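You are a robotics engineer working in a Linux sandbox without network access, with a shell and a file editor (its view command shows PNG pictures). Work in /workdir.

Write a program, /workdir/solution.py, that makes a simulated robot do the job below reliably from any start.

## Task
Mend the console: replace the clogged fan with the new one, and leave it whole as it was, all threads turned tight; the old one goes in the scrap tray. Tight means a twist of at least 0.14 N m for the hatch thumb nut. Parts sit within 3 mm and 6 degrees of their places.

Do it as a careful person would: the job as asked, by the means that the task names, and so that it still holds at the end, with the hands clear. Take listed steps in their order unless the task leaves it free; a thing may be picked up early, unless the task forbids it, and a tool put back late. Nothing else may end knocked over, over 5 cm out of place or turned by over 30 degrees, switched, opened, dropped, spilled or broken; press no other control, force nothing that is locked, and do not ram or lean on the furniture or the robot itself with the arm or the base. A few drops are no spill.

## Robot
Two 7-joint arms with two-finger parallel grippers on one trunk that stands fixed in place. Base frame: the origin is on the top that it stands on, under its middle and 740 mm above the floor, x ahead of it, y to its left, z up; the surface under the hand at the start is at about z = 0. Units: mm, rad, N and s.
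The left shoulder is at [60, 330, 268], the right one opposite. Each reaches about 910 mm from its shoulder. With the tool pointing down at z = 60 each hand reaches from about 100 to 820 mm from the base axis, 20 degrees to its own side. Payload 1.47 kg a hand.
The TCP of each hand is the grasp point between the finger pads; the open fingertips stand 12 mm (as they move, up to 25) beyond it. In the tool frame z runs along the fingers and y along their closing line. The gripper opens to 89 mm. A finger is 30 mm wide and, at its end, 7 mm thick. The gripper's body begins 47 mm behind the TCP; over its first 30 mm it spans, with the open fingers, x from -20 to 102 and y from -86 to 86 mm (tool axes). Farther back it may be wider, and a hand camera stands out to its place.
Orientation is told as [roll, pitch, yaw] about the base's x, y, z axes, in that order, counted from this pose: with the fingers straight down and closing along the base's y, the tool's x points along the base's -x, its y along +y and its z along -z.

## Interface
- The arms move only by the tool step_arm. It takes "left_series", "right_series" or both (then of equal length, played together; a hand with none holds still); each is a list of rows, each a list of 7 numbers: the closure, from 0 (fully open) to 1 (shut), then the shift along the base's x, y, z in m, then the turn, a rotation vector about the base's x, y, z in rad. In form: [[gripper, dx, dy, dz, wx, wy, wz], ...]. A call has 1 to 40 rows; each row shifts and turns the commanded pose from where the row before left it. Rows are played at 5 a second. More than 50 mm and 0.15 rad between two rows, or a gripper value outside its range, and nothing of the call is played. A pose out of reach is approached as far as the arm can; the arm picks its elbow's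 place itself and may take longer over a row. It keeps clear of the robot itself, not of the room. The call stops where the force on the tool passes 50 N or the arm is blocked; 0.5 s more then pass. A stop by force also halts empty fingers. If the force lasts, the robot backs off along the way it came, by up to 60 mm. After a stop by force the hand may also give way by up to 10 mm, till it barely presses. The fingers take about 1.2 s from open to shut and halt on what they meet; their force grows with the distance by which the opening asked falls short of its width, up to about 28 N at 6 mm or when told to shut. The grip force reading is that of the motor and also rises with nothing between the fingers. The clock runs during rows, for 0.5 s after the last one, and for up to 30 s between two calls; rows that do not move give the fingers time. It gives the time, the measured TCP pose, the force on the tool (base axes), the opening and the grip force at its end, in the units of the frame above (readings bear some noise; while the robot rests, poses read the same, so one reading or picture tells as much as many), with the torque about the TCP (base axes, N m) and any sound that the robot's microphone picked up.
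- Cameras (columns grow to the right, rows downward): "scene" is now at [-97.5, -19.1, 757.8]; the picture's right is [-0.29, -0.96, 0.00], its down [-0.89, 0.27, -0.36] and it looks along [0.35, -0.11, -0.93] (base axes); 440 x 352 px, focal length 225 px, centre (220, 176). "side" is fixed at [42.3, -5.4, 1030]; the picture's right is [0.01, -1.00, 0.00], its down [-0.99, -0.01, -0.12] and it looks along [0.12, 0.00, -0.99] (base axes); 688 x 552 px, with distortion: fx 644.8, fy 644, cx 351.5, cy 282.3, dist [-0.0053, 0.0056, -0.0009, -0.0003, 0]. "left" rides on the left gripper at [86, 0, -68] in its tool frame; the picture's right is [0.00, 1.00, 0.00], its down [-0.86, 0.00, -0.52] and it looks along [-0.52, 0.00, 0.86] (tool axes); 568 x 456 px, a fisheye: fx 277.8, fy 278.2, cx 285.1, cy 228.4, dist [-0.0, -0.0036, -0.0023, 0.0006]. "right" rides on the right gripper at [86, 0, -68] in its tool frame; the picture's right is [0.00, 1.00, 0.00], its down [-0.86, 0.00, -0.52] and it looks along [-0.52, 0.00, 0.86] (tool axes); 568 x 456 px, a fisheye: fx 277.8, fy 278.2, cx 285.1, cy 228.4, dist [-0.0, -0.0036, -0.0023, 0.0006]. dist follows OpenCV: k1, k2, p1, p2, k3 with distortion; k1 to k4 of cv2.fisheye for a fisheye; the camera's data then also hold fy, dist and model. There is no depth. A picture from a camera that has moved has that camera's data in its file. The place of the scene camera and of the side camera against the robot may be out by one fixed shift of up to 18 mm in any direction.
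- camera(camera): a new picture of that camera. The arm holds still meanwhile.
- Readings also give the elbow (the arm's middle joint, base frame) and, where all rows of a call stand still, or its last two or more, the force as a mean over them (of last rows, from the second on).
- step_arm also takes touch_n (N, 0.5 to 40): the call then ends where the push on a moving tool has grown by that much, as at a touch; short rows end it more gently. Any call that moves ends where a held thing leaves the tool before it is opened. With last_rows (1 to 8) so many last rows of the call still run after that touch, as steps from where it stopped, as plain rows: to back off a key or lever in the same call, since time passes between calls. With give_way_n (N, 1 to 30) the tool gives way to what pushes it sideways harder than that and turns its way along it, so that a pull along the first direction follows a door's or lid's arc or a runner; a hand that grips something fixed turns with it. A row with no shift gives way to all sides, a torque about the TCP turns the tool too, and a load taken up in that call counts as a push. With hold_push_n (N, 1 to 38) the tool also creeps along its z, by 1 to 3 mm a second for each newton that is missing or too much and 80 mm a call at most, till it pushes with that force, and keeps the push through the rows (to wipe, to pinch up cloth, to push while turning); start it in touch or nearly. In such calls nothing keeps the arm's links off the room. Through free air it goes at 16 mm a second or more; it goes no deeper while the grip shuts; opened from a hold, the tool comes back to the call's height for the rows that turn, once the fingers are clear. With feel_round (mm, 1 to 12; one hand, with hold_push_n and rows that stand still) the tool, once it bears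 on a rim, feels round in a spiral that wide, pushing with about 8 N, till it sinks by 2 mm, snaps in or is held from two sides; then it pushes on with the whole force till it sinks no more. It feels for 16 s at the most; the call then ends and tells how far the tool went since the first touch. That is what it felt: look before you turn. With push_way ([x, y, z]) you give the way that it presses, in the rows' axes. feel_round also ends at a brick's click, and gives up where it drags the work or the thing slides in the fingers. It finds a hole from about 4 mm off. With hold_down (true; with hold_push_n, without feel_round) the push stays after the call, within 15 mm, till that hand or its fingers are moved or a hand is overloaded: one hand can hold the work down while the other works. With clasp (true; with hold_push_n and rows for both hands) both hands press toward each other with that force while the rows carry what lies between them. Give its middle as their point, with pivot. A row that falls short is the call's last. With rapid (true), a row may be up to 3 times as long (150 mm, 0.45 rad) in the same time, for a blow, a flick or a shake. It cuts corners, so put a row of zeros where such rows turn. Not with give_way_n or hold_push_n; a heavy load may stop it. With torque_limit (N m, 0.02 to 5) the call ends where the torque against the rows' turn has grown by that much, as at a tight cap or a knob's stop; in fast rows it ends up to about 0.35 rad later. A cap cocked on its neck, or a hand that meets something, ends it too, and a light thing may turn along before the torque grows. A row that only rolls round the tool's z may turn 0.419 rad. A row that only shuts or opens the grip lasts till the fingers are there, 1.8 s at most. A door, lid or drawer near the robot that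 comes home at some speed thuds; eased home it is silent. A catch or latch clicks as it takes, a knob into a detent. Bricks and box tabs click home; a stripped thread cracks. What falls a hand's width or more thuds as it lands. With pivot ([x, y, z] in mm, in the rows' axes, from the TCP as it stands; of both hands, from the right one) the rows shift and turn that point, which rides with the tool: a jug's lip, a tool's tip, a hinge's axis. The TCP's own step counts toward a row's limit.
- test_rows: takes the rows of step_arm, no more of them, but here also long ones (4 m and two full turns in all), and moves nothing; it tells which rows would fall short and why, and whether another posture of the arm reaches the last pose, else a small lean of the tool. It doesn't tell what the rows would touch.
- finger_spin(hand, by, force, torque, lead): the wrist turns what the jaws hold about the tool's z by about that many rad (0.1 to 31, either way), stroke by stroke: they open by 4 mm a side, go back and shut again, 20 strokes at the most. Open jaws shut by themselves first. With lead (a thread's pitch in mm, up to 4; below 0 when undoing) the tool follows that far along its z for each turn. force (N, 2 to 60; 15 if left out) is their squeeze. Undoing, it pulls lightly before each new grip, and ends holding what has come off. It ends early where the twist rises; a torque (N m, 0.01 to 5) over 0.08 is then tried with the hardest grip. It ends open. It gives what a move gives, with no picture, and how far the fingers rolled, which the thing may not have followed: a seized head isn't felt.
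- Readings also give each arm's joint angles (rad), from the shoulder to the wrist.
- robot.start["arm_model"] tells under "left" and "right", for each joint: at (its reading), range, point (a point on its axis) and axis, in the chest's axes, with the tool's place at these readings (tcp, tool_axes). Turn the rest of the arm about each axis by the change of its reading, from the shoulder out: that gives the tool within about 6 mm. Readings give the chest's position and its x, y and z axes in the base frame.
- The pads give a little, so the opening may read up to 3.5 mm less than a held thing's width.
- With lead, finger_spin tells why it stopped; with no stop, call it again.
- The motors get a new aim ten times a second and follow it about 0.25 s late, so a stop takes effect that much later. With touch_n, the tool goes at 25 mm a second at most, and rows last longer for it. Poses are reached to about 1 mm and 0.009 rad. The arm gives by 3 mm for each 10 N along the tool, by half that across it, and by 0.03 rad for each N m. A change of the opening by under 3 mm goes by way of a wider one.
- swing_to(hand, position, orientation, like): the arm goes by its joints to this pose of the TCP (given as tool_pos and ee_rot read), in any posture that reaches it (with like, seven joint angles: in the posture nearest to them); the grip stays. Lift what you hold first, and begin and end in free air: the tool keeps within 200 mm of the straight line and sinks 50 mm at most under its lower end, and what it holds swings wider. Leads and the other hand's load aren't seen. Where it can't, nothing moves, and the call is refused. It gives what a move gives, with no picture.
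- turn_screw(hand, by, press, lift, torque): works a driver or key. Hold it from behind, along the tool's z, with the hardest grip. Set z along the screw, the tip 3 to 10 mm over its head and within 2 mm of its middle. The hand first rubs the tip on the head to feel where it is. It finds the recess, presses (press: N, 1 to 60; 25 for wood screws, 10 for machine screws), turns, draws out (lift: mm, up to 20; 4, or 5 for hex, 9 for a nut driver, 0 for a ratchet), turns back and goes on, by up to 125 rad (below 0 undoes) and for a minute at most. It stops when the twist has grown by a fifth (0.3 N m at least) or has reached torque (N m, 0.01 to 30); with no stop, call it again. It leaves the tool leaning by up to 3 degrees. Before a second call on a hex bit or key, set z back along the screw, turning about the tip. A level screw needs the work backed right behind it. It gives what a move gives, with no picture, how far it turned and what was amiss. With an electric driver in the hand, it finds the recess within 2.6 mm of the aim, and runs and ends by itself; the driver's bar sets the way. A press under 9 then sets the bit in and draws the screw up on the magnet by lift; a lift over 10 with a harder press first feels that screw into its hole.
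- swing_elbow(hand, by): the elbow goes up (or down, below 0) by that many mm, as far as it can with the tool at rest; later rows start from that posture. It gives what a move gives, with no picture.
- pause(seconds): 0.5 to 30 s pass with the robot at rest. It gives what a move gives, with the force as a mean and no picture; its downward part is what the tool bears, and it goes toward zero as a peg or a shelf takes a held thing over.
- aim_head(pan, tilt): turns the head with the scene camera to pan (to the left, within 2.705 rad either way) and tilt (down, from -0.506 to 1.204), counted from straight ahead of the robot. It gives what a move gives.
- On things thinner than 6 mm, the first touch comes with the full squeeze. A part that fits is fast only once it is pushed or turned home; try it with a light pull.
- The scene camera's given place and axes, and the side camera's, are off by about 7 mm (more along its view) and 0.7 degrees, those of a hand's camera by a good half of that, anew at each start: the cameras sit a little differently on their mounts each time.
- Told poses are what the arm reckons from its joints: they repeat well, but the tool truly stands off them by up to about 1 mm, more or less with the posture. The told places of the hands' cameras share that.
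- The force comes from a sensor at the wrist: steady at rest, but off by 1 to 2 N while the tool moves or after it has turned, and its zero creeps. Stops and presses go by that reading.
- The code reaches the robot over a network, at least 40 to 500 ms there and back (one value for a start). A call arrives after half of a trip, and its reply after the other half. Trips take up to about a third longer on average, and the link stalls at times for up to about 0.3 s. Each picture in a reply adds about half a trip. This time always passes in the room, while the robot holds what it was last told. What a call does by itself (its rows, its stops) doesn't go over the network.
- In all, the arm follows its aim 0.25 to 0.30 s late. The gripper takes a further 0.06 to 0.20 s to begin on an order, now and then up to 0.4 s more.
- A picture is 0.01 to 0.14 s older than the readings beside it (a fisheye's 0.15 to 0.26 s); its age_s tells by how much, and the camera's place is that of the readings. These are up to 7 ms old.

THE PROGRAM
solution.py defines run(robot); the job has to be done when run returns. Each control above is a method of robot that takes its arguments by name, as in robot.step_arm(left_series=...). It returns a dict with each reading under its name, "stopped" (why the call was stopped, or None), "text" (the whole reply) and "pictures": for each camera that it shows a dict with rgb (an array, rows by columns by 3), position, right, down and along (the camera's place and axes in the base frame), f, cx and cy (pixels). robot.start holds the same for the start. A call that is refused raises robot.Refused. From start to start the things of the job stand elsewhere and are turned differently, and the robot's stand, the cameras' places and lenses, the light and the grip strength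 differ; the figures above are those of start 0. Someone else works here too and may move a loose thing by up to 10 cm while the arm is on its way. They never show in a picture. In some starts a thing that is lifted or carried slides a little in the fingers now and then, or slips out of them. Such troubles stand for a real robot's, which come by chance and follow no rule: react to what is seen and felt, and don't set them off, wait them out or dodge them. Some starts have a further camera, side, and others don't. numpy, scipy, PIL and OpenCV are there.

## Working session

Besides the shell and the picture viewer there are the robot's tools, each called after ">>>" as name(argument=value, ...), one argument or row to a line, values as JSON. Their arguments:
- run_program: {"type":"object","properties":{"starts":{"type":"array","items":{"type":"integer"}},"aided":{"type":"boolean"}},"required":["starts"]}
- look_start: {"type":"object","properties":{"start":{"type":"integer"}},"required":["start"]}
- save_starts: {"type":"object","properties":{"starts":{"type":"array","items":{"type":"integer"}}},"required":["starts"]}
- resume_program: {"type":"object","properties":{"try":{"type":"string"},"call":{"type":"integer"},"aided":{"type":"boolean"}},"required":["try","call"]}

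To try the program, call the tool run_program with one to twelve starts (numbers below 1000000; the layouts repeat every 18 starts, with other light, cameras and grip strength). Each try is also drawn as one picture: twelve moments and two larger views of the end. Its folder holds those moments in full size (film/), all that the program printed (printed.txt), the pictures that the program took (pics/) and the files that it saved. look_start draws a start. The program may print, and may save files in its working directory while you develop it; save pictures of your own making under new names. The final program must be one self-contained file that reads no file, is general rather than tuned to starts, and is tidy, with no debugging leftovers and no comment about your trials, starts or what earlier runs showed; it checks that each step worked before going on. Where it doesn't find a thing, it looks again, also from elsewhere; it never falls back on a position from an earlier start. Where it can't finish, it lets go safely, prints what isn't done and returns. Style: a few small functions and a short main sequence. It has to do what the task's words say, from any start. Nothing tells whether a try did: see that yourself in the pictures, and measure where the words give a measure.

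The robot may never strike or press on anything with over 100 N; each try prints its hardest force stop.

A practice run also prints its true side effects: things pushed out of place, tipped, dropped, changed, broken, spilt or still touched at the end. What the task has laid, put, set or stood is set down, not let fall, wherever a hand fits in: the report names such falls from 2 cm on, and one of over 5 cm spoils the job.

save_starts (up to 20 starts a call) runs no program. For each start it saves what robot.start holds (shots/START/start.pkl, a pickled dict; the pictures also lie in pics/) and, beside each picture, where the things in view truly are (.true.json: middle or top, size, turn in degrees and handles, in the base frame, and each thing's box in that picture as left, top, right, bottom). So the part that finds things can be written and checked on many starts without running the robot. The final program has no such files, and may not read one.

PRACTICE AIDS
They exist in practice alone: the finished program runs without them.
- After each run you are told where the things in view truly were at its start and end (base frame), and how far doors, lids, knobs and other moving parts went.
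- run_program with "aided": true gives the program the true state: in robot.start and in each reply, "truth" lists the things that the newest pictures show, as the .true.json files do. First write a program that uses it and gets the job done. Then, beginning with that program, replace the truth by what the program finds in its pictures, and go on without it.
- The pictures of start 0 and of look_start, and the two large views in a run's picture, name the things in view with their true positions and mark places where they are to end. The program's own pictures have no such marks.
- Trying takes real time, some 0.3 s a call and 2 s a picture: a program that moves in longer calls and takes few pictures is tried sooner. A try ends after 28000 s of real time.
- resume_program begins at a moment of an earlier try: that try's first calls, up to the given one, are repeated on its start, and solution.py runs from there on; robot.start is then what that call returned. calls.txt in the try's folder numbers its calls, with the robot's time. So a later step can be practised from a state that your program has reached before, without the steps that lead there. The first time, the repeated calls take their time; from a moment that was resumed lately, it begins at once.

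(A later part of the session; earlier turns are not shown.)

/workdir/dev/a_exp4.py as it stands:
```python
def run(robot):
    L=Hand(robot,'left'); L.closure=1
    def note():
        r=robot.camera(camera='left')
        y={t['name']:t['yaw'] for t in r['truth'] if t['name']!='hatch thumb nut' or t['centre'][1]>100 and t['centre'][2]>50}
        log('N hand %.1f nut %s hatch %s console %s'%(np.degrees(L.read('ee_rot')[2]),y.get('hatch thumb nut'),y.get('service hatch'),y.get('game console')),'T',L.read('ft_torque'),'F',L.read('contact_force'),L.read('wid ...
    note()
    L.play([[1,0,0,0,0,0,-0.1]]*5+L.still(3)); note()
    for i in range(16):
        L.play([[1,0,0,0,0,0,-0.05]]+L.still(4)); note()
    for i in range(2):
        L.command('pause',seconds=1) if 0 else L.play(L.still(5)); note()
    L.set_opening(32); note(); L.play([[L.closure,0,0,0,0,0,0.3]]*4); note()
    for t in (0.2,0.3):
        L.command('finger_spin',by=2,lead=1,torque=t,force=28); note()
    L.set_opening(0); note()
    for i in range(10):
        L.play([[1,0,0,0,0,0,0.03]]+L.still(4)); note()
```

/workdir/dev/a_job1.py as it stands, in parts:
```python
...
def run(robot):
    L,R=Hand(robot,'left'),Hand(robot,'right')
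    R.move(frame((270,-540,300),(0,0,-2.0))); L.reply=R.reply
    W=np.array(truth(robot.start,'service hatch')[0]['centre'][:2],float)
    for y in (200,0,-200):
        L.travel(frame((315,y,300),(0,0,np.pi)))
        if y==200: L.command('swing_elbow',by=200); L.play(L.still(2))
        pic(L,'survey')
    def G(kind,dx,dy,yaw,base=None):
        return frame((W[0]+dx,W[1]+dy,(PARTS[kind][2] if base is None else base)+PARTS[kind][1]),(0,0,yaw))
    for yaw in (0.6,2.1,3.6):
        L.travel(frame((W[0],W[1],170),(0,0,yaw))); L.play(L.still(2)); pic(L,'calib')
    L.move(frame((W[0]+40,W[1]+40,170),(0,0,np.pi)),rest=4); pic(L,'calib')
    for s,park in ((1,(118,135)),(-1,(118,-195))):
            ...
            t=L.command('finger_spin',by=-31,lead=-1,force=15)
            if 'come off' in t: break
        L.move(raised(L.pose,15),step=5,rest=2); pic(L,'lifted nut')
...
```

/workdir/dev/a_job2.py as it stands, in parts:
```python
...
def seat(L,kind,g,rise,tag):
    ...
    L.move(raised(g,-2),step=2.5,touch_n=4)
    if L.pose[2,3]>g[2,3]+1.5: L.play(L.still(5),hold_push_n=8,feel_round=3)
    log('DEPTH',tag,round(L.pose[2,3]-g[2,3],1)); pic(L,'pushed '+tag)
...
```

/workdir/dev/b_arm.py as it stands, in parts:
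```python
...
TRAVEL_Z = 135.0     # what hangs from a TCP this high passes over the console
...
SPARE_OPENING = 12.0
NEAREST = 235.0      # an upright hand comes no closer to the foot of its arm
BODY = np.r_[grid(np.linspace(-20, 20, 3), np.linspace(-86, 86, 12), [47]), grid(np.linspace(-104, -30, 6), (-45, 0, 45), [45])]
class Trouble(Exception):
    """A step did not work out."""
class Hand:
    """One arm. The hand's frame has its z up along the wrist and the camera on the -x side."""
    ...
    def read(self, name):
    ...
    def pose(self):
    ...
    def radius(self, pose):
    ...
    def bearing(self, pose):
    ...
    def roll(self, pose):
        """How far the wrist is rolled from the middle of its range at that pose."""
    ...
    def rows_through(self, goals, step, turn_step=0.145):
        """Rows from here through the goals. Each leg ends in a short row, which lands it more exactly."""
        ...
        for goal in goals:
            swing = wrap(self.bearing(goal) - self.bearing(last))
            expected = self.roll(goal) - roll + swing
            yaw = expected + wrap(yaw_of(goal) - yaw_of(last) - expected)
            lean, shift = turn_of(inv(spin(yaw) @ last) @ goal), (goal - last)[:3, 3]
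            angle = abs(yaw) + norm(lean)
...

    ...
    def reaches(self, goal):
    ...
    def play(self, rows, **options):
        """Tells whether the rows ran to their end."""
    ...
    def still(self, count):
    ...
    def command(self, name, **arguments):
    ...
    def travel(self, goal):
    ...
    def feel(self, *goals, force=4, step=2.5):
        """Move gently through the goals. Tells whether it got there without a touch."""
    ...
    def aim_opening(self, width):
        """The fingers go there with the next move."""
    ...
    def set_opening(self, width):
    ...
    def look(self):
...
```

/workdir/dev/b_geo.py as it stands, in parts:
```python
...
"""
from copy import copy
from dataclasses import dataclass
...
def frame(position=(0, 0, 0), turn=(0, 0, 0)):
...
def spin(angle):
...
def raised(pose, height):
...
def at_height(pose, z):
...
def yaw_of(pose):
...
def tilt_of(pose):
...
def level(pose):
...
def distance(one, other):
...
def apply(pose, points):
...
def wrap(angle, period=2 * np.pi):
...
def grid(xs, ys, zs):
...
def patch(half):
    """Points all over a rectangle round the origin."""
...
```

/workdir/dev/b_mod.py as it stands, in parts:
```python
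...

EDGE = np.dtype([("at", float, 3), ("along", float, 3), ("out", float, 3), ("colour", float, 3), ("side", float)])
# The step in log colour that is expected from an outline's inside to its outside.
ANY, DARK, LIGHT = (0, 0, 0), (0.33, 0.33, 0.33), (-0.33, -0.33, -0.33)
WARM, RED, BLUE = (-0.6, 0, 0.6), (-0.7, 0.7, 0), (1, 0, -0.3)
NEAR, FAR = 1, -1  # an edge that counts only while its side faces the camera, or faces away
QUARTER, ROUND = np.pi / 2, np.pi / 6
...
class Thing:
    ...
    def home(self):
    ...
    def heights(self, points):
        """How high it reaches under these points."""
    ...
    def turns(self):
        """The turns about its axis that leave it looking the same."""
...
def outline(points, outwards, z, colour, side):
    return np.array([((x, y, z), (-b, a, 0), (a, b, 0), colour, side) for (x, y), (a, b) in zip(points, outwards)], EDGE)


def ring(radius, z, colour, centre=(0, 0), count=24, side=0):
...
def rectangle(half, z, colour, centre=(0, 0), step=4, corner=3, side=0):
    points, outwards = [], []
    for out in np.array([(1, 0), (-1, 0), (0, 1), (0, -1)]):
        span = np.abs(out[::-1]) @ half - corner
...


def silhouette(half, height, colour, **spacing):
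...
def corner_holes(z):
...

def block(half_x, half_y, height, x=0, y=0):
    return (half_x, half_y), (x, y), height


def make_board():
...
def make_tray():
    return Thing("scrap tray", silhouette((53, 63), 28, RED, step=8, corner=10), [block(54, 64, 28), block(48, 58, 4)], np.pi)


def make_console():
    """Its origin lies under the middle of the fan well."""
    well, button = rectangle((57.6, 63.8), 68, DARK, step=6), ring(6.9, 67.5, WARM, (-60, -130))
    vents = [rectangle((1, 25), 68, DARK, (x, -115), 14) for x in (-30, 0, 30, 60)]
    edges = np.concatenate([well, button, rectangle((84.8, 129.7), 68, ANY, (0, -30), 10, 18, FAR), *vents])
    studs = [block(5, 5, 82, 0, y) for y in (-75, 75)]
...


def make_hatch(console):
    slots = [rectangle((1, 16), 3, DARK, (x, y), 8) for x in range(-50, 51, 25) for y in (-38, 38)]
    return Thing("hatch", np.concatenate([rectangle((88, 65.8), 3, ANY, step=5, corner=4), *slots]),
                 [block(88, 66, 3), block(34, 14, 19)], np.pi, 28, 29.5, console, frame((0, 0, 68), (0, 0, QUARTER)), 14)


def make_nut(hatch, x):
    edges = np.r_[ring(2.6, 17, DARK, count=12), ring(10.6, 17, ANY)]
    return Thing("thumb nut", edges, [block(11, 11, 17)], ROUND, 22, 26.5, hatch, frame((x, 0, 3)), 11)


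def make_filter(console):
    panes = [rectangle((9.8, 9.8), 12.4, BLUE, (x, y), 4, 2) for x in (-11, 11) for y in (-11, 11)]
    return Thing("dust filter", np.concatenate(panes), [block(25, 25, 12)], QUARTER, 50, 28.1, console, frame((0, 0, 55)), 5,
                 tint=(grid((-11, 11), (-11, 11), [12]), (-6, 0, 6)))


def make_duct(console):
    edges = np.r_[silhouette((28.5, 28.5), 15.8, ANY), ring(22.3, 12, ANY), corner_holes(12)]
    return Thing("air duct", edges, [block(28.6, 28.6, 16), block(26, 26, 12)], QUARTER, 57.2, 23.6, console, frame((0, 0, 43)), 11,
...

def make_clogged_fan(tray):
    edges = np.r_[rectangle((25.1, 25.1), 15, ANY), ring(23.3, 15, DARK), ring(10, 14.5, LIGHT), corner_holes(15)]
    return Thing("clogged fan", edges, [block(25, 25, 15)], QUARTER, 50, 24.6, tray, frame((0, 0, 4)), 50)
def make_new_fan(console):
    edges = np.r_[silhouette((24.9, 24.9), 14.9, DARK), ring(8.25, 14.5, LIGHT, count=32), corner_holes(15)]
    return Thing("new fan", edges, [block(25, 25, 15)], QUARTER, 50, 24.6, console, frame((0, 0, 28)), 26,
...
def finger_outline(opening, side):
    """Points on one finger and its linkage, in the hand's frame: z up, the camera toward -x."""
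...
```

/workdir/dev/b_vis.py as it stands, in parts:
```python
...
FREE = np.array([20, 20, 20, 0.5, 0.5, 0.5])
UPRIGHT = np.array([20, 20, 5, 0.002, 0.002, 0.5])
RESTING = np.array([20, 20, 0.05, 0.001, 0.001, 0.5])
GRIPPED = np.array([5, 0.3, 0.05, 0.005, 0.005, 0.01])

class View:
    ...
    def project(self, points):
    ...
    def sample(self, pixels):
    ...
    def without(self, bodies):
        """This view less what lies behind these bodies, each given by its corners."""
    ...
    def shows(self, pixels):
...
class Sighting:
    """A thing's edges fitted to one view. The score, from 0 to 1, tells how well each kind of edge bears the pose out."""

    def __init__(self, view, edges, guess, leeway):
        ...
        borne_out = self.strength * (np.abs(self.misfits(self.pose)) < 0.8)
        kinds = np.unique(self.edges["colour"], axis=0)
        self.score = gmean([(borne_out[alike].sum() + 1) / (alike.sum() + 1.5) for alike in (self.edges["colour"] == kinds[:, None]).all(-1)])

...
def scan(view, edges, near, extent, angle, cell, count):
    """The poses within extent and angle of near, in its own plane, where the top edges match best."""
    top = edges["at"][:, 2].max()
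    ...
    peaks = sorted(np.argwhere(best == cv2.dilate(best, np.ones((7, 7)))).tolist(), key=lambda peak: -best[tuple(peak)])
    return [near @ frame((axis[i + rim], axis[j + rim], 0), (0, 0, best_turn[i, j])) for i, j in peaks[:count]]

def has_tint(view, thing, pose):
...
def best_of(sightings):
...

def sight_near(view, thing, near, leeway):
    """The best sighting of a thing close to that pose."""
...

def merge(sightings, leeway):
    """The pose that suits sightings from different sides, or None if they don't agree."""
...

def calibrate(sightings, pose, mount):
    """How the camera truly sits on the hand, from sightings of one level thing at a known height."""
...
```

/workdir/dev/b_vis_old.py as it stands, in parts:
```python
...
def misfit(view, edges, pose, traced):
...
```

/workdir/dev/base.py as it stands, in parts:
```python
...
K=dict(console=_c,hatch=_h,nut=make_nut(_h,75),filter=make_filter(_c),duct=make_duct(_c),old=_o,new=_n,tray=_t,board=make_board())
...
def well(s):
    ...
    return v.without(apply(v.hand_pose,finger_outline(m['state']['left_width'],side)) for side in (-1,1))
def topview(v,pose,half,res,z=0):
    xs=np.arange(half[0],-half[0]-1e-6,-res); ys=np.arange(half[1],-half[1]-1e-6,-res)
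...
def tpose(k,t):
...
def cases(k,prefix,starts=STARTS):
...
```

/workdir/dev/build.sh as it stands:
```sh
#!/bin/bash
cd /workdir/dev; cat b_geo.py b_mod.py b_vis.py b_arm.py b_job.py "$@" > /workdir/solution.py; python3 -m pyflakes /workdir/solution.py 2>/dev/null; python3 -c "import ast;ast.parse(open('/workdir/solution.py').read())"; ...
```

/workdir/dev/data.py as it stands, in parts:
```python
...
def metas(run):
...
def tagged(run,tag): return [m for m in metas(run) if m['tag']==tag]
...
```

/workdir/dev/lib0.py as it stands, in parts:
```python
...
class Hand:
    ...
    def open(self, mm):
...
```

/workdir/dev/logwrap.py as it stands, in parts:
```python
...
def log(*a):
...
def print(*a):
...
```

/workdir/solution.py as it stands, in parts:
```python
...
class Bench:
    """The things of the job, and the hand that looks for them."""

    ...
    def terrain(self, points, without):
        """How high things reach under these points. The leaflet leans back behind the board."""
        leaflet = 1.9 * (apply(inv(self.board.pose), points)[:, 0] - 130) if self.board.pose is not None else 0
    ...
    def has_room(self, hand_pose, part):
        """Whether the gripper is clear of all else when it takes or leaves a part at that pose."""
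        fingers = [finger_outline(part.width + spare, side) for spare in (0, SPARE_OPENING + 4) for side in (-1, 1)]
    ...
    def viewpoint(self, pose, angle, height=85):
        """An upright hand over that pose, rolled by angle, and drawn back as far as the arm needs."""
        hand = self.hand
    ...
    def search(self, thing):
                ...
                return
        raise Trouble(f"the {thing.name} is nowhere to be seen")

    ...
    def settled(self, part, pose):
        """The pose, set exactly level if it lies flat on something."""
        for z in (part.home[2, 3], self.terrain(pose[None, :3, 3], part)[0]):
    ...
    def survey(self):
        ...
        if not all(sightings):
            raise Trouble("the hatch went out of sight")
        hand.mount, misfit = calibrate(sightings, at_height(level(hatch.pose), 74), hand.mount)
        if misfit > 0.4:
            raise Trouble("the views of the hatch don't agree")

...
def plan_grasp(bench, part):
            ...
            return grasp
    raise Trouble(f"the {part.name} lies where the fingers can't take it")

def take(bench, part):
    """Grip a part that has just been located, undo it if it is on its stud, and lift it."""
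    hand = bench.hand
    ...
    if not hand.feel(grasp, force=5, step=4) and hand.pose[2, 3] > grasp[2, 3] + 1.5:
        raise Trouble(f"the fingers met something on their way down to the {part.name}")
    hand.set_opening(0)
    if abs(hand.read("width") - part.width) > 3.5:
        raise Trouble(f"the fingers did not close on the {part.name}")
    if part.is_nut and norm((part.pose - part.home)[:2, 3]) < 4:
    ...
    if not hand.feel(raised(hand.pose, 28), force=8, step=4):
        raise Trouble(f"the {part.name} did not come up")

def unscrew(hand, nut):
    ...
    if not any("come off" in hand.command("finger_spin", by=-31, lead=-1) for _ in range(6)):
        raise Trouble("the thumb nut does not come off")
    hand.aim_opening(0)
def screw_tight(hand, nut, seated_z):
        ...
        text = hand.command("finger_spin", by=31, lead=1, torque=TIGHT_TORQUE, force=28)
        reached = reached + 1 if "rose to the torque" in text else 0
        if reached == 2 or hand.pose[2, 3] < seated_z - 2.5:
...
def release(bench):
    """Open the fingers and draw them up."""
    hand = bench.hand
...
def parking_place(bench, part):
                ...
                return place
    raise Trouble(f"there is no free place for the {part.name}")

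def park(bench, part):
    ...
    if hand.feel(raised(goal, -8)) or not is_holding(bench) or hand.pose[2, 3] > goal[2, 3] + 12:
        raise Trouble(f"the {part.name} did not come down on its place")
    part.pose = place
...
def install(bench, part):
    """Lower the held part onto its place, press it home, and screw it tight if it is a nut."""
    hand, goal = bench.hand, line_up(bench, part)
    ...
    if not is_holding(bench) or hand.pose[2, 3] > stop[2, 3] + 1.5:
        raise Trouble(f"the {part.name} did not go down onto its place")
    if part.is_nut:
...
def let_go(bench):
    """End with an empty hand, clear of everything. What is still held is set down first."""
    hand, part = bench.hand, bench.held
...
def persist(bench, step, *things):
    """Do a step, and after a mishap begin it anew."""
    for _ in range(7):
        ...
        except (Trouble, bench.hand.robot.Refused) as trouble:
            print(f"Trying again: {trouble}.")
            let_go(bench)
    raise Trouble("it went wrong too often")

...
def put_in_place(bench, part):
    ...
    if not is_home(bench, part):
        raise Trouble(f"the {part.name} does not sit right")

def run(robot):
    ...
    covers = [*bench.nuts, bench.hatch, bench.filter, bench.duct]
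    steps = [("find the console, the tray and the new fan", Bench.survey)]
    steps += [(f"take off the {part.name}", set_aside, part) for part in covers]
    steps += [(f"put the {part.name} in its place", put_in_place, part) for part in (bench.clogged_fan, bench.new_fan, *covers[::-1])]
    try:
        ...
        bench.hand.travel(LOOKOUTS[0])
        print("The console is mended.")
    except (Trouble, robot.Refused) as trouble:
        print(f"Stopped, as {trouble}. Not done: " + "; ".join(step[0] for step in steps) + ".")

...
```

```bash
cd /workdir/dev && mkdir -p v1 && cp b_*.py logwrap.py v1/ && python3 - <<'E'
import re
def sub(f,a,b):
    s=open(f).read(); assert s.count(a)==1,(f,a,s.count(a)); open(f,'w').write(s.replace(a,b))
m='b_mod.py'
sub(m,'''EDGE = np.dtype([("at", float, 3), ("along", float, 3), ("out", float, 3), ("colour", float, 3), ("side", float)])''',
'''EDGE = np.dtype([(name, float, 3) for name in ("at", "along", "out", "colour")] + [("side", int), ("feature", int)])''')
sub(m,'''NEAR, FAR = 1, -1  #''','''SIDES = np.array([(1, 0), (-1, 0), (0, 1), (0, -1)])
NEAR, FAR = 1, -1  #''')
sub(m,'(a, b, 0), colour, side) for','(a, b, 0), colour, side, 0) for')
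sub(m,'for out in np.array([(1, 0), (-1, 0), (0, 1), (0, -1)]):','for out in SIDES:')
sub(m,'''def block(half_x''','''def by_side(edges):
    return [edges[edges["out"][:, :2] @ out > 0] for out in SIDES]


def features(*groups):
    """Edges in groups, each of which has to be seen for a sighting to count."""
    for number, edges in enumerate(groups):
        edges["feature"] = number
    return np.concatenate(groups)


def block(half_x''')
sub(m,'''    return Thing("scrap tray", silhouette((53, 63), 28, RED, step=8, corner=10), [block(54, 64, 28), block(48, 58, 4)], np.pi)''',
'''    edges = features(*by_side(silhouette((53, 63), 28, RED, step=8, corner=10)))
    return Thing("scrap tray", edges, [block(54, 64, 28), block(48, 58, 4)], np.pi)''')
sub(m,'''    vents = [rectangle((1, 25), 68, DARK, (x, -115), 14) for x in (-30, 0, 30, 60)]
    edges = np.concatenate([well, button, rectangle((84.8, 129.7), 68, ANY, (0, -30), 10, 18, FAR), *vents])''',
'''    vents, rim = rectangle((46, 25), 68, DARK, (15, -115), 6, 1), rectangle((84.8, 129.7), 68, ANY, (0, -30), 10, 18, FAR)
    edges = features(well, button, vents, rim)''')
sub(m,'''    slots = [rectangle((1, 16), 3, DARK, (x, y), 8) for x in range(-50, 51, 25) for y in (-38, 38)]
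    return Thing("hatch", np.concatenate([rectangle((88, 65.8), 3, ANY, step=5, corner=4), *slots]),''',
'''    slots = np.concatenate([rectangle((51, 16), 3, DARK, (0, y), 5, 1) for y in (-38, 38)])
    return Thing("hatch", features(rectangle((88, 65.8), 3, ANY, step=5, corner=4), *by_side(slots)),''')
sub(m,'edges = np.r_[ring(2.6, 17, DARK, count=12), ring(10.6, 17, ANY)]','edges = features(ring(2.6, 17, DARK, count=12), ring(10.6, 17, ANY))')
sub(m,'Thing("dust filter", np.concatenate(panes),','Thing("dust filter", features(*panes),')
sub(m,'edges = np.r_[silhouette((28.5, 28.5), 15.8, ANY), ring(22.3, 12, ANY), corner_holes(12)]','edges = features(silhouette((28.5, 28.5), 15.8, ANY), ring(22.3, 12, ANY), corner_holes(12))')
sub(m,'edges = np.r_[rectangle((25.1, 25.1), 15, ANY), ring(23.3, 15, DARK), ring(10, 14.5, LIGHT), corner_holes(15)]','edges = features(rectangle((25.1, 25.1), 15, ANY), np.r_[ring(23.3, 15, DARK), corner_holes(15)], ring(10, 14.5, LIGHT))')
sub(m,'edges = np.r_[silhouette((24.9, 24.9), 14.9, DARK), ring(8.25, 14.5, LIGHT, count=32), corner_holes(15)]','edges = features(np.r_[silhouette((24.9, 24.9), 14.9, DARK), corner_holes(15)], ring(8.25, 14.5, LIGHT, count=32))')
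v='b_vis.py'
sub(v,'''        kinds = np.unique(self.edges["colour"], axis=0)
        self.score = gmean([(borne_out[alike].sum() + 1) / (alike.sum() + 1.5) for alike in (self.edges["colour"] == kinds[:, None]).all(-1)])''',
'''        sums, counts = np.bincount(self.edges["feature"], borne_out), np.bincount(self.edges["feature"])
        self.score = gmean(((sums + 1) / (counts + 1.5))[counts > 0])''')
sub(v,'tells how well each kind of edge bears the pose out','tells how well all its features bear the pose out')
sub(v,'GRIPPED = np.array([5, 0.3, 0.05, 0.005, 0.005, 0.01])','GRIPPED = np.array([5, 0.3, 1, 0.005, 0.005, 0.01])')
sub(v,'''    """The poses within extent and angle of near, in its own plane, where the top edges match best."""''',
'''    """The best matches of the top edges within extent and angle of near, in its own plane: (rating, pose) each."""''')
sub(v,'''    return [near @ frame((axis[i + rim], axis[j + rim], 0), (0, 0, best_turn[i, j])) for i, j in peaks[:count]]''',
'''    return [(best[i, j], near @ frame((axis[i + rim], axis[j + rim], 0), (0, 0, best_turn[i, j]))) for i, j in peaks[:count]]''')
s=open(v).read()
a=s.index('def sight_near'); b=s.index('def merge')
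s=s[:a]+'''def guesses_near(view, thing, near):
    return [pose for _, pose in scan(view, thing.edges, near, 12, 0.1, 1, 2)]


def guesses_in(view, thing, planes, extent, count):
    """Rough poses of a thing, turned any way, in any of these planes; the likeliest come first."""
    cell = np.clip(norm(thing.half) / 20, 1.3, 5)
    matches = [match for plane in planes for match in scan(view, thing.edges, plane, extent, thing.period / 2, cell, count)]
    return [pose for _, pose in sorted(matches, key=lambda match: -match[0])]


'''+s[b:]
open(v,'w').write(s)
a_='b_arm.py'
sub(a_,'''            swing = wrap(self.bearing(goal) - self.bearing(last))
            expected = self.roll(goal) - roll + swing
            yaw = expected + wrap(yaw_of(goal) - yaw_of(last) - expected)
''','''            swing, yaw = wrap(self.bearing(goal) - self.bearing(last)), wrap(yaw_of(goal) - yaw_of(last))
            if abs(yaw) > 0.1:  # go round the way that ends in the middle of the wrist's range
                yaw += 2 * np.pi * round((self.roll(goal) - roll + swing - yaw) / (2 * np.pi))
''')
E
cat > b_job.py <<'E'
# ---------------------------------------------------------------- knowing where things are

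FAINT, CLEAR = 0.5, 0.68  # the scores from which a sighting counts: where it is expected, and elsewhere
LEVELS = (5, 30, 55, 76)  # heights at which a part may come to lie
TILTS = [turn for turn in 0.33 * grid(range(-2, 3), range(-2, 3), [0]) if norm(turn) < 0.8]
LOOKOUTS = [frame((x, y, z), (0, 0, np.pi)) for x, z in ((315, 300), (380, 230)) for y in (100, -120, 320, -300)]


class Bench:
    """The things of the job, and the hand that looks for them."""

    def __init__(self, hand):
        self.hand, self.held, self.hold, self.lookouts = hand, None, None, cycle(LOOKOUTS)
        self.board, self.tray, self.console = make_board(), make_tray(), make_console()
        self.hatch, self.filter, self.duct = make_hatch(self.console), make_filter(self.console), make_duct(self.console)
        self.nuts = [make_nut(self.hatch, x) for x in (-75, 75)]
        self.clogged_fan, self.new_fan = make_clogged_fan(self.tray), make_new_fan(self.console)
        self.parts = [self.clogged_fan, self.new_fan, self.duct, self.filter, self.hatch, *self.nuts]

    def others(self, thing):
        return [other for other in (self.board, self.tray, self.console, *self.parts) if other is not thing and other.pose is not None]

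    def terrain(self, points, without):
        """How high things reach under these points. The leaflet leans back behind the board."""
        leaflet = 1.9 * (apply(inv(self.board.pose), points)[:, 0] - 130) if self.board.pose is not None else 0
        return np.max([np.maximum(leaflet, np.zeros(len(points))), *(thing.heights(points) for thing in self.others(without))], 0)

    def has_room(self, hand_pose, part):
        """Whether the gripper is clear of all else when it takes or leaves a part at that pose."""
        fingers = [finger_outline(part.width + spare, side) for spare in (0, SPARE_OPENING + 4) for side in (-1, 1)]
        points = apply(hand_pose, np.concatenate([BODY, *fingers]))
        return (points[:, 2] > self.terrain(points, part)).all()

    def leeway(self, thing):
        return RESTING if thing not in self.parts else UPRIGHT if thing.is_nut else FREE

    def unhidden(self, view, thing):
        """The view less what lies over a thing."""
        top = thing.pose[2, 3] + thing.edges["at"][:, 2].max()
        return view.without(other.corners for other in self.others(thing) if other.pose[2, 3] > top - 1)

    def is_possible(self, view, thing, pose):
        """A part can't be where the colour is wrong, inside something, or where a like part is."""
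        if thing not in self.parts:
            return True
        twins = [part for part in self.others(thing) if part.width == thing.width]
        buried = self.terrain(pose[None, :3, 3], thing)[0] > pose[2, 3] + 20
        return has_tint(view, thing, pose) and not buried and all(distance(pose, twin.pose) > 15 for twin in twins)

    def tilted_planes(self, view, part):
        """Planes in which a part may lean on something, in tiles all over the near ground of a view."""
        for x, y, z in grid(range(-140, 141, 70), range(-140, 141, 70), LEVELS):
            tile = at_height(level(view.hand_pose) @ frame((x - 50, y, 0)), z + 6)
            ground = self.terrain(apply(tile, patch((60, 60))), part)
            if ground.min() - 15 < z < ground.max() + 30 and view.shows(view.project(tile[:3, 3])):
                yield from (tile @ frame(turn=tilt) for tilt in TILTS)

    def guesses(self, view, thing):
        """Poses to try, ever farther afield, each lot with the score that it needs."""
        def likeliest(poses):
            possible = (pose for pose in poses if self.is_possible(view, thing, pose))
            return [guess for pose in islice(possible, 12) for guess in guesses_near(view, thing, pose)]

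        yield FAINT, [thing.pose]
        yield FAINT, guesses_near(view, thing, thing.pose)
        levels = LEVELS if thing in self.parts else [thing.pose[2, 3]]
        planes = [frame((*view.hand_pose[:2, 3], z), (0, 0, yaw_of(thing.pose))) for z in levels]
        yield CLEAR, likeliest(guesses_in(view, thing, planes, 1.3 * (view.pose[2, 3] - levels[0]), 6))
        if thing in self.parts and not thing.is_nut and self.board.pose is not None:
            yield CLEAR, likeliest(guesses_in(view, thing, self.tilted_planes(view, thing), 36, 1))

    def sight(self, view, thing):
        """Seek a thing in a view and note where it is. Gives the sighting, or None."""
        view, best = self.unhidden(view, thing), None
        for least, guesses in self.guesses(view, thing):
            for guess in guesses:
                found = Sighting(view, thing.edges, guess, self.leeway(thing))
                if found.score > max(least, best.score if best else 0) and self.is_possible(view, thing, found.pose):
                    best = found
            if best and best.score > CLEAR:
                break
        thing.pose = best.pose if best else thing.pose
        return best

    def confirm(self, view, thing):
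        """Make sure that a view shows a thing where it was."""
        found = Sighting(self.unhidden(view, thing), thing.edges, thing.pose, STAYING)
        if found.score < FAINT:
            raise Trouble(f"the {thing.name} is no longer where it was")
        thing.pose = found.pose

    def viewpoint(self, pose, angle, height=85):
        """An upright hand over that pose, rolled by angle, and drawn back as far as the arm needs."""
        hand = self.hand
        back = max(0, NEAREST + 10 - hand.radius(pose)) / max(np.cos(angle), 0.7)
        above = frame((*pose[:2, 3], max(TRAVEL_Z, pose[2, 3] + height)), (0, 0, hand.bearing(pose) + np.pi + angle))
        viewpoint = above @ frame((-back, 0, 0))
        while not self.has_room(viewpoint, self.duct):
            viewpoint = raised(viewpoint, 20)
        return viewpoint

    def search(self, thing):
        """Look for a thing round where it was, and then all over the table."""
        spot = at_height(thing.pose, 0)
        places = ((0, -0.8, 220), (0, 0.8, 220), (100, 0, 150), (-100, 0, 150)) if spot[:2, 3].any() else ()
        nearby = [self.viewpoint(frame((0, y, 0)) @ spot, angle, height) for y, angle, height in places]
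        for lookout in chain(nearby, islice(self.lookouts, len(LOOKOUTS))):
            self.hand.travel(lookout)
            if self.sight(self.hand.look(), thing):
                return
        raise Trouble(f"the {thing.name} is nowhere to be seen")

    def locate(self, thing):
        """Find a thing exactly: in two close views, from different sides, that agree. Gives the last view."""
        last = None
        for angle in (0.6, -0.6, 0.6, -0.6, -1.5, -0.4, 1.5, 0.4):
            self.hand.travel(self.viewpoint(thing.pose, angle))
            view = self.hand.look()
            found = self.sight(view, thing)
            if not found:
                self.search(thing)
            elif last and (pose := merge([last, found], self.leeway(thing))) is not None:
                thing.pose = self.settled(thing, pose) if thing in self.parts else level(pose)
                return view
            last = found
        raise Trouble(f"the {thing.name} could not be made out clearly")

    def settled(self, part, pose):
        """The pose, set exactly level if it lies flat on something."""
        for z in (part.home[2, 3], self.terrain(pose[None, :3, 3], part)[0]):
            if abs(pose[2, 3] - z) < 1.8 and tilt_of(pose) < 0.06:
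                return at_height(level(pose), z)
        return pose

    def calibrate(self):
        """Find the hatch of the closed console and calibrate the camera on it. Gives a view from high over it."""
        hand, hatch, sightings = self.hand, self.hatch, []
        hatch.pose = frame((0, 0, 74))
        self.search(hatch)
        for y, angle, height in ((0, 0, 220), (0, -2, 95), (-70, 0, 95), (70, 0, 95), (0, 2, 95)):
            hand.travel(self.viewpoint(frame((0, y, 0)) @ hatch.pose, angle, height))
            sightings.append(self.sight(hand.look(), hatch))
        if not all(sightings):
            raise Trouble("the hatch went out of sight")
        mount, hatch.pose, misfit = fit_mount(sightings, at_height(level(hatch.pose), 74), hand.mount)
        if misfit > 0.4:
            raise Trouble("the views of the hatch don't agree")
        hand.mount = mount
        return sightings[0].view

    def survey(self):
        """Find everything."""
        view, hatch, console = self.calibrate(), self.hatch, self.console
        ways_round = (hatch.pose @ turn @ inv(hatch.seat) for turn in hatch.turns())
        console.pose = max(ways_round, key=lambda pose: Sighting(view, console.edges, pose, RESTING).score)
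        for part in (self.duct, self.filter, hatch, *self.nuts):
            part.pose = part.home
        self.clogged_fan.pose = self.new_fan.home
        for thing, z in ((self.board, 0), (self.tray, 6), (self.new_fan, 6)):
            thing.pose = frame((0, 0, z))
            if not self.sight(view, thing):
                self.search(thing)
        self.locate(self.tray)
        self.locate(self.new_fan)


# ---------------------------------------------------------------- handling parts

LEANS = (0, -0.2, 0.2, -0.35, 0.35, -0.5, 0.5, -0.65, 0.65)
START_ROLL = 1.5   # leaves the wrist room for its strokes on a nut
THREAD = 6.5       # how far over its seat a nut meets its thread
TIGHT_TORQUE = 0.3


def first_workable(bench, part, hand_poses):
    """The first of these poses at which the hand has room and which the arm reaches, or None."""
    hand = bench.hand
    return next((pose for pose in hand_poses if abs(hand.roll(pose)) < 2.7 and bench.has_room(pose, part) and hand.reaches(pose)), None)


def plan_grasp(bench, part):
    """The plainest grasp that works."""
    choices = []
    for turn, lean, extra in product(part.turns(), LEANS, (0, 4)):
        pivot = frame((0, 0, 8 + extra + 15 * abs(np.sin(lean))), (0, lean, 0))
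        grasp = part.pose @ turn @ pivot @ frame((0, 0, part.grip_height - 8))
        awkwardness = 4 * abs(lean) + extra / 4 + tilt_of(grasp) + 0.2 * abs(bench.hand.roll(grasp) + START_ROLL * part.is_nut)
        choices.append((awkwardness, grasp))
    grasp = first_workable(bench, part, (grasp for _, grasp in sorted(choices, key=lambda choice: choice[0])))
    if grasp is None:
        raise Trouble(f"the {part.name} lies where the fingers can't take it")
    return grasp


def take(bench, part):
    """Grip a part that has just been located, undo it if it is on its stud, and lift it."""
    hand = bench.hand
    hand.aim_opening(part.width + SPARE_OPENING)
    grasp = plan_grasp(bench, part)
    hold = inv(grasp) @ part.pose
    hand.travel(raised(grasp, 60))
    bench.confirm(hand.look(), part)
    grasp = part.pose @ inv(hold)
    hand.play(hand.rows_through([raised(grasp, 30)], 20))
    if not hand.feel(grasp, force=5, step=4) and hand.pose[2, 3] > grasp[2, 3] + 1.5:
        raise Trouble(f"the fingers met something on their way down to the {part.name}")
    hand.set_opening(0)
    if abs(hand.read("width") - part.width) > 3.5:
        raise Trouble(f"the fingers did not close on the {part.name}")
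    if part.is_nut and norm((part.pose - part.home)[:2, 3]) < 4:
        unscrew(hand, part)
    bench.held, bench.hold = part, hold
    if not hand.feel(raised(hand.pose, 28), force=8, step=4):
        raise Trouble(f"the {part.name} did not come up")


def unscrew(hand, nut):
    nut.tight = False
    if not any("come off" in hand.command("finger_spin", by=-31, lead=-1) for _ in range(6)):
        raise Trouble("the thumb nut does not come off")
    hand.aim_opening(0)


def screw_tight(hand, nut, seated_z):
    """Turn until the twist has been reached twice running."""
    reached = 0
    for _ in range(8):
        text = hand.command("finger_spin", by=31, lead=1, torque=TIGHT_TORQUE, force=28)
        reached = reached + 1 if "rose to the torque" in text else 0
        if reached == 2 or hand.pose[2, 3] < seated_z - 2.5:
            break
    nut.tight = reached == 2


def is_holding(bench):
    return bench.held is not None and abs(bench.hand.read("width") - bench.held.width) < 8


def release(bench):
    """Open the fingers and draw them up."""
    hand = bench.hand
    hand.set_opening(bench.held.width + SPARE_OPENING if bench.held else max(hand.read("width"), 34))
    bench.held = None
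    hand.travel(at_height(hand.pose, max(TRAVEL_Z, hand.pose[2, 3])))


def free_places(bench, part):
    """Free places on the board, or for a nut on the console's top. Roomy ones and near ones come first."""
    hand, board = bench.hand, bench.board
    top = bench.console.pose[2, 3] + 68 if part.is_nut else board.pose[2, 3] + 6
    points = apply(board.pose, grid(range(-100, 101, 10), range(-360, 361, 10), [0]))
    spots = [frame((x, y, top)) for x, y, _ in points[np.abs(bench.terrain(points, part) - top) < 1]]
    spots = sorted((spot for spot in spots if hand.radius(spot) > NEAREST), key=lambda spot: distance(spot, hand.pose))
    for margin, spot, quarters in product((25, 12), spots, (0, 1, -1, 2)):
        place = spot @ spin(yaw_of(hand.pose @ bench.hold) + quarters * QUARTER)
        if bench.terrain(apply(place, patch(part.half + margin)), part).max() < top + 1:
            if bench.terrain(apply(place, patch(np.minimum(part.half, 25) + 8)), part).min() > top - 1:
                yield place


def park(bench, part):
    hand = bench.hand
    goal = first_workable(bench, part, (place @ inv(bench.hold) for place in free_places(bench, part)))
    if goal is None:
        raise Trouble(f"there is no free place for the {part.name}")
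    hand.travel(raised(goal, 20))
    if hand.feel(raised(goal, -8)) or not is_holding(bench) or hand.pose[2, 3] > goal[2, 3] + 16:
        raise Trouble(f"the {part.name} did not come down on its place")
    part.pose = goal @ bench.hold
    release(bench)


def measure_hold(bench, view):
    """Measure how the held part sits in the fingers, in which it may have slid."""
    part, leeway = bench.held, (np.abs(bench.hold[:3, :3]).T @ GRIPPED.reshape(2, 3).T).T.ravel()
    found = best_of(Sighting(view, part.edges, view.hand_pose @ raised(bench.hold, -slid), leeway) for slid in range(-3, 15, 3))
    if found.score < FAINT or (part.is_nut and distance(found.pose, view.hand_pose) > part.grip_height + 5):
        raise Trouble(f"the {part.name} sits badly in the fingers")
    part.pose, bench.hold = found.pose, level(inv(view.hand_pose) @ found.pose)


def line_up(bench, part):
    """Bring the held part over its place. Gives the pose in which it is to go in."""
    hand = bench.hand

    def awkwardness(goal):
        keeps_its_turn = abs(wrap(yaw_of(goal) - yaw_of(hand.pose))) < QUARTER / 2 and not part.is_nut
        return abs(hand.roll(goal) - START_ROLL * part.is_nut) - 2 * keeps_its_turn

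    goal = first_workable(bench, part, sorted((part.home @ turn @ inv(bench.hold) for turn in part.turns()), key=awkwardness))
    if goal is None:
        raise Trouble(f"the hand can't get at the place of the {part.name}")
    turn = inv(part.home) @ goal @ bench.hold
    hand.travel(raised(goal, part.lead_in + 17))
    view = hand.look()
    measure_hold(bench, view)
    bench.confirm(view, part.support)
    return level(part.home @ turn)


def install(bench, part):
    """Lower the held part onto its place, press it home, and screw it tight if it is a nut."""
    hand, place = bench.hand, line_up(bench, part)
    goal = place @ inv(bench.hold)
    stop = raised(goal, THREAD * part.is_nut)
    hand.feel(raised(goal, part.lead_in + 4), raised(stop, -2))
    feeling = {"feel_round": 3} if hand.pose[2, 3] > stop[2, 3] + 1.5 else {}
    hand.play(hand.still(5), hold_push_n=8, **feeling)
    if hand.pose[2, 3] > stop[2, 3] + 1.5:
        measure_hold(bench, hand.look())
    if not is_holding(bench) or (hand.pose @ bench.hold)[2, 3] > (stop @ inv(goal) @ place)[2, 3] + 1.5:
        raise Trouble(f"the {part.name} did not go down onto its place")
    if part.is_nut:
        screw_tight(hand, part, goal[2, 3])
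    part.pose = place
    release(bench)


def is_home(bench, part):
    offset = inv(part.home) @ part.pose
    if part.support is bench.tray:
        return (np.abs(offset[:3, 3]) < (35, 45, 20)).all()
    square = tilt_of(offset) < 0.05 and (part.tight if part.is_nut else abs(wrap(yaw_of(offset), part.period)) < 0.07)
    return square and norm(offset[:2, 3]) < 2.2 and abs(offset[2, 3]) < 1.8


def let_go(bench):
    """End with an empty hand, clear of everything. What is still held is set down first."""
    hand, part = bench.hand, bench.held
    if is_holding(bench) and hand.feel(at_height(hand.pose, max(TRAVEL_Z, hand.pose[2, 3] + 4)), force=8, step=4):
        with suppress(Trouble):
            return park(bench, part)
    if is_holding(bench):
        hand.feel(at_height(hand.pose, 0))
        part.pose = hand.pose @ bench.hold
    elif part:  # it fell somewhere on the way
        part.pose = frame((*(hand.pose - part.pose)[:2, 3] / 2, 0)) @ part.pose
    release(bench)


def persist(bench, step, *things):
    """Do a step, and after a mishap begin it anew."""
    for _ in range(7):
        try:
            return step(bench, *things)
        except (Trouble, bench.hand.robot.Refused) as trouble:
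            print(f"Trying again: {trouble}.")
            let_go(bench)
    raise Trouble("it went wrong too often")


def set_aside(bench, part):
    bench.locate(part)
    take(bench, part)
    park(bench, part)


def put_in_place(bench, part):
    bench.locate(part.support)
    bench.locate(part)
    if is_home(bench, part):
        return
    take(bench, part)
    if tilt_of(bench.hold) > 0.02:  # taken at a slant: set it down where it can be taken squarely
        park(bench, part)
        bench.locate(part)
        take(bench, part)
    install(bench, part)
    bench.confirm(bench.locate(part), part.support)
    if not is_home(bench, part):
        raise Trouble(f"the {part.name} does not sit right")


def run(robot):
    Hand(robot, "right").travel(frame((270, -540, 300), (0, 0, -2.0)))
    bench = Bench(Hand(robot, "left"))
    covers, fans = [*bench.nuts, bench.hatch, bench.filter, bench.duct], [bench.clogged_fan, bench.new_fan]
    steps = [("find the console, the tray and the new fan", Bench.survey)]
    steps += [(f"take off the {part.name}", set_aside, part) for part in covers]
    steps += [(f"put the {part.name} in its place", put_in_place, part) for part in fans + covers[::-1]]
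    steps += [("see that the clogged fan is still in the tray", put_in_place, bench.clogged_fan)]
    try:
        while steps:
            persist(bench, *steps[0][1:])
            steps.pop(0)
        bench.hand.travel(LOOKOUTS[0])
        print("The console is mended.")
    except (Trouble, robot.Refused) as trouble:
        print(f"Stopped, as {trouble}. Not done: " + "; ".join(step[0] for step in steps) + ".")
E
python3 - <<'E'
def sub(f,a,b):
    s=open(f).read(); assert s.count(a)==1,(f,a,s.count(a)); open(f,'w').write(s.replace(a,b))
sub('b_geo.py','from copy import copy','from contextlib import suppress\nfrom copy import copy')
sub('b_vis.py','GRIPPED = ','STAYING = np.array([1, 1, 0.05, 0.001, 0.001, 0.02])\nGRIPPED = ')
s=open('b_vis.py').read(); s=s[:s.index('def calibrate')]+'''def fit_mount(sightings, pose, mount):
    """From sightings of one level thing at a known height: how the camera sits on the hand, the thing's pose, and the misfit."""
    def adjusted(x):
        return mount @ frame(x[:3], x[3:6]), pose @ frame((x[6], x[7], 0), (0, 0, x[8]))

    def misfits(x):
        for found in sightings:
            found.view.pose = found.view.hand_pose @ adjusted(x)[0]
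        return np.concatenate([found.misfits(adjusted(x)[1]) for found in sightings])

    x = least_squares(misfits, np.zeros(9), loss="soft_l1", x_scale="jac").x
    return *adjusted(x), np.median(np.abs(misfits(x)))


'''
open('b_vis.py','w').write(s)
E
cat t18.py; python3 - <<'E'
import sys; sys.path.insert(0,'/workdir/dev')
from data import *
import collections
print(collections.Counter(m['tag'] for m in metas('017_start1')))
E
```

```text
from base import *
def tintv(v,th,p): return np.log(v.sample(v.project(apply(p,th.tint[0]))[None])[0]+16).mean(0)@th.tint[1] if th.tint else 0
for k,prefixes in (('nut',('hover nut','put nut','seated nut')),('hatch',('hover hatch','put hatch')),('filter',('hover filter',)),('duct',('hover duct',)),('new',('hover new','seated fan')),('old',('hover old','put old'))):
  for prefix in prefixes:
    th=K[k]; out=[]
    for s,m,t in cases(k,prefix):
        v=view(s,m); T=tpose(k,t)
        f=sight_near(v,th,T@frame((3,-2,0)),UPRIGHT if k=='nut' else FREE)
        out.append([f.score,tintv(v,th,f.pose),*(f.pose-T)[:3,3],tilt_of(f.pose)])
    o=np.array(out); print(k,prefix,len(o),'score',np.sort(o[:,0])[[0,1,len(o)//2]],'tint',o[:,1].min().round(2),'maxerr',np.abs(o[:,2:]).max(0),'mean dz %.2f'%o[:,4].mean())
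for s in (1,2,3,4,5,6,7,8,10,11,12,13):
    m=tagged(f'017_start{s}','survey')[0]; v=view(s,m); th=K['new']; th.pose=frame(); t=[t for t in m['truth'] if t['name']=='new fan'][0]
    f=best_of(f for f in sight_anywhere(v,th,5,FREE) if has_tint(v,th,f.pose)); print(s,'%.2f %.2f'%(f.score,tintv(v,th,f.pose)),f.pose[:3,3]-t['centre'],end='; ')
Counter({'hover nut': 5, 'calib': 4, 'gripped nut': 4, 'lifted nut': 4, 'survey': 3, 'hover hatch': 3, 'before put nut': 2, 'put nut': 2, 'gripped hatch': 2, 'lifted hatch': 2, 'hover filter': 2, 'gripped filter': 2, 'lifted filter': 2, 'hover duct': 2, 'gripped duct': 2, 'lifted duct': 2, 'over seat nut': 2, 'pushed nut': 2, 'seated nut': 2, 'before put hatch': 1, 'put hatch': 1, 'before put filter': 1, 'put filter': 1, 'before put duct': 1, 'put duct': 1, 'hover old fan': 1, 'gripped old fan': 1, 'lifted old fan': 1, 'high old fan': 1, 'over tray': 1, 'over new fan': 1, 'over seat fan': 1, 'pushed fan': 1, 'seated fan': 1, 'over seat duct': 1, 'pushed duct': 1, 'seated duct': 1, 'over seat filter': 1, 'pushed filter': 1, 'seated filter': 1, 'over seat hatch': 1, 'pushed hatch': 1, 'seated hatch': 1})
```

```bash
cd /workdir/dev && python3 - <<'E'
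def sub(f,a,b):
    s=open(f).read(); assert s.count(a)==1,(f,a,s.count(a)); open(f,'w').write(s.replace(a,b))
j='b_job.py'
sub(j,'''    """Bring the held part over its place. Gives the pose in which it is to go in."""
    hand = bench.hand

    def awkwardness(goal):
        keeps_its_turn = abs(wrap(yaw_of(goal) - yaw_of(hand.pose))) < QUARTER / 2 and not part.is_nut
        return abs(hand.roll(goal) - START_ROLL * part.is_nut) - 2 * keeps_its_turn

    goal = first_workable(bench, part, sorted((part.home @ turn @ inv(bench.hold) for turn in part.turns()), key=awkwardness))
''','''    """Bring the held part over its place, if it can the same way round as it was. Gives the pose in which it is to go in."""
    hand, goals = bench.hand, [part.home @ turn @ inv(bench.hold) for turn in part.turns()]
    if part.is_nut:
        goals.sort(key=lambda goal: abs(hand.roll(goal) - START_ROLL))
    goal = first_workable(bench, part, goals)
''')
sub(j,'''            tile = at_height(level(view.hand_pose) @ frame((x - 50, y, 0)), z + 6)
''','''            tile = frame((*apply(view.hand_pose, (x - 50, y, 0))[:2], z + 6), (0, 0, yaw_of(part.pose)))
''')
sub('base.py',"def topview(",'''class FakeHand: foot=np.array([60,330.])
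def bench_for(W,mount=None):
    b=Bench(FakeHand()); b.console.pose=W.copy(); b.board.pose=at_height(W@frame((25,15,0)),0); b.tray.pose=W@frame((-30,-270,0)); return b
def part_of(b,k): return dict(nut=b.nuts[0],hatch=b.hatch,filter=b.filter,duct=b.duct,new=b.new_fan,old=b.clogged_fan,console=b.console,tray=b.tray,board=b.board)[k]
def sight_near(v,th,near,lw): return best_of(Sighting(v,th.edges,g,lw) for g in guesses_near(v,th,near))
def topview(''')
E
cat > t18.py <<'E'
from base import *
def tintv(v,th,p): return np.log(v.sample(v.project(apply(p,th.tint[0]))[None])[0]+16).mean(0)@th.tint[1] if th.tint else 0
for k,prefixes in (('nut',('hover nut','put nut','seated nut')),('hatch',('hover hatch','put hatch')),('filter',('hover filter',)),('duct',('hover duct',)),('new',('hover new','seated fan')),('old',('hover old','put old'))):
  for prefix in prefixes:
    th=K[k]; out=[]
    for s,m,t in cases(k,prefix):
        v=view(s,m); T=tpose(k,t)
        f=sight_near(v,th,T@frame((3,-2,0)),UPRIGHT if k=='nut' else FREE)
        g=Sighting(v,th.edges,at_height(level(f.pose),T[2,3]),STAYING)
        w=max(Sighting(v,th.edges,T@frame(d),FREE).score for d in ((5,0,0),(10,0,0),(-5,0,0),(0,6,0)) if k=='hatch' or d[0]==10)
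        out.append([f.score,tintv(v,th,f.pose),*(f.pose-T)[:3,3],tilt_of(f.pose),g.score,w])
    if not out: continue
    o=np.array(out); print(k,prefix,len(o),'score',np.sort(o[:,0])[[0,1,len(o)//2]],'stay',o[:,6].min().round(2),'shifted',np.sort(o[:,7])[-2:],'tint',o[:,1].min().round(2),'maxerr',np.abs(o[:,2:6]).max(0),'mean dz %.2f'%o[:,4].mean())
for s in (1,2,3,4,5,6,7,8,10,11,12,13):
    m=tagged(f'017_start{s}','survey')[0]; v=view(s,m); b=bench_for(well(s)); W=well(s); print(s,end=' ')
    b.board.pose=b.tray.pose=None
    for k,z,name in (('board',0,'beige kit board'),('tray',6,'scrap tray'),('new',6,'new fan')):
        th=part_of(b,k); th.pose=frame((0,0,z)); t=[t for t in m['truth'] if t['name']==name and 'centre' in t][0]; t0=time.time()
        f=b.sight(v,th); print(k,'%.2f'%f.score if f else None,(f.pose[:3,3]-t['centre']).round(0) if f else '','%.0f'%np.degrees(yaw_of(th.pose)),'%.0fs'%(time.time()-t0),end='; ')
        if not f and k=='board': th.pose=at_height(W@frame((25,15,0)),0)
    print('console',[round(Sighting(v,b.console.edges,W@t,RESTING).score,2) for t in (frame(),spin(np.pi))])
E
python3 t18.py
```

```text
nut hover nut 38 score [0.6  0.64 0.83] stay 0.48 shifted [0.42 0.5 ] tint 0.0 maxerr [2.55 2.74 4.54 0.  ] mean dz 1.22
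nut put nut 18 score [0.69 0.75 0.86] stay 0.59 shifted [0.31 0.32] tint 0.0 maxerr [0.8  2.58 3.39 0.  ] mean dz 1.13
nut seated nut 16 score [0.72 0.77 0.93] stay 0.55 shifted [0.3  0.32] tint 0.0 maxerr [2.03 2.36 4.08 0.  ] mean dz 0.60
hatch hover hatch 18 score [0.81 0.83 0.97] stay 0.79 shifted [0.65 0.66] tint 0.0 maxerr [1.14 1.08 1.1  0.01] mean dz -0.30
hatch put hatch 9 score [0.83 0.85 0.9 ] stay 0.83 shifted [0.91 0.93] tint 0.0 maxerr [0.82 1.   0.61 0.01] mean dz -0.44
filter hover filter 18 score [0.97 0.97 0.97] stay 0.97 shifted [0.51 0.53] tint 1.57 maxerr [1.26 0.99 1.06 0.03] mean dz -0.49
duct hover duct 18 score [0.64 0.65 0.94] stay 0.92 shifted [0.53 0.54] tint 2.4 maxerr [1.49 2.4  5.01 0.05] mean dz -0.89
new hover new 4 score [0.99 0.99 0.99] stay 0.98 shifted [0.46 0.48] tint 2.04 maxerr [0.78 0.29 0.59 0.01] mean dz -0.16
new seated fan 4 score [0.7  0.75 0.79] stay 0.66 shifted [0.41 0.44] tint 2.08 maxerr [0.85 0.65 0.52 0.05] mean dz -0.14
old hover old 9 score [0.87 0.87 0.88] stay 0.86 shifted [0.38 0.43] tint 0.0 maxerr [0.7  0.42 0.34 0.01] mean dz -0.07
old put old 4 score [0.93 0.93 0.94] stay 0.93 shifted [0.35 0.38] tint 0.0 maxerr [0.49 0.62 0.53 0.01] mean dz 0.03
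1 board 0.80 [ 0. -1. -3.] 0 4s; Traceback (most recent call last):
  File "/workdir/dev/t18.py", line 18, in <module>
    th=part_of(b,k); th.pose=frame((0,0,z)); t=[t for t in m['truth'] if t['name']==name and 'centre' in t][0]; t0=time.time()
                                               ~~~~~~~~~~~~~~~~~~~~~~~~~~~~~~~~~~~~~~~~~~~~~~~~~~~~~~~~~~~~^^^
IndexError: list index out of range
```

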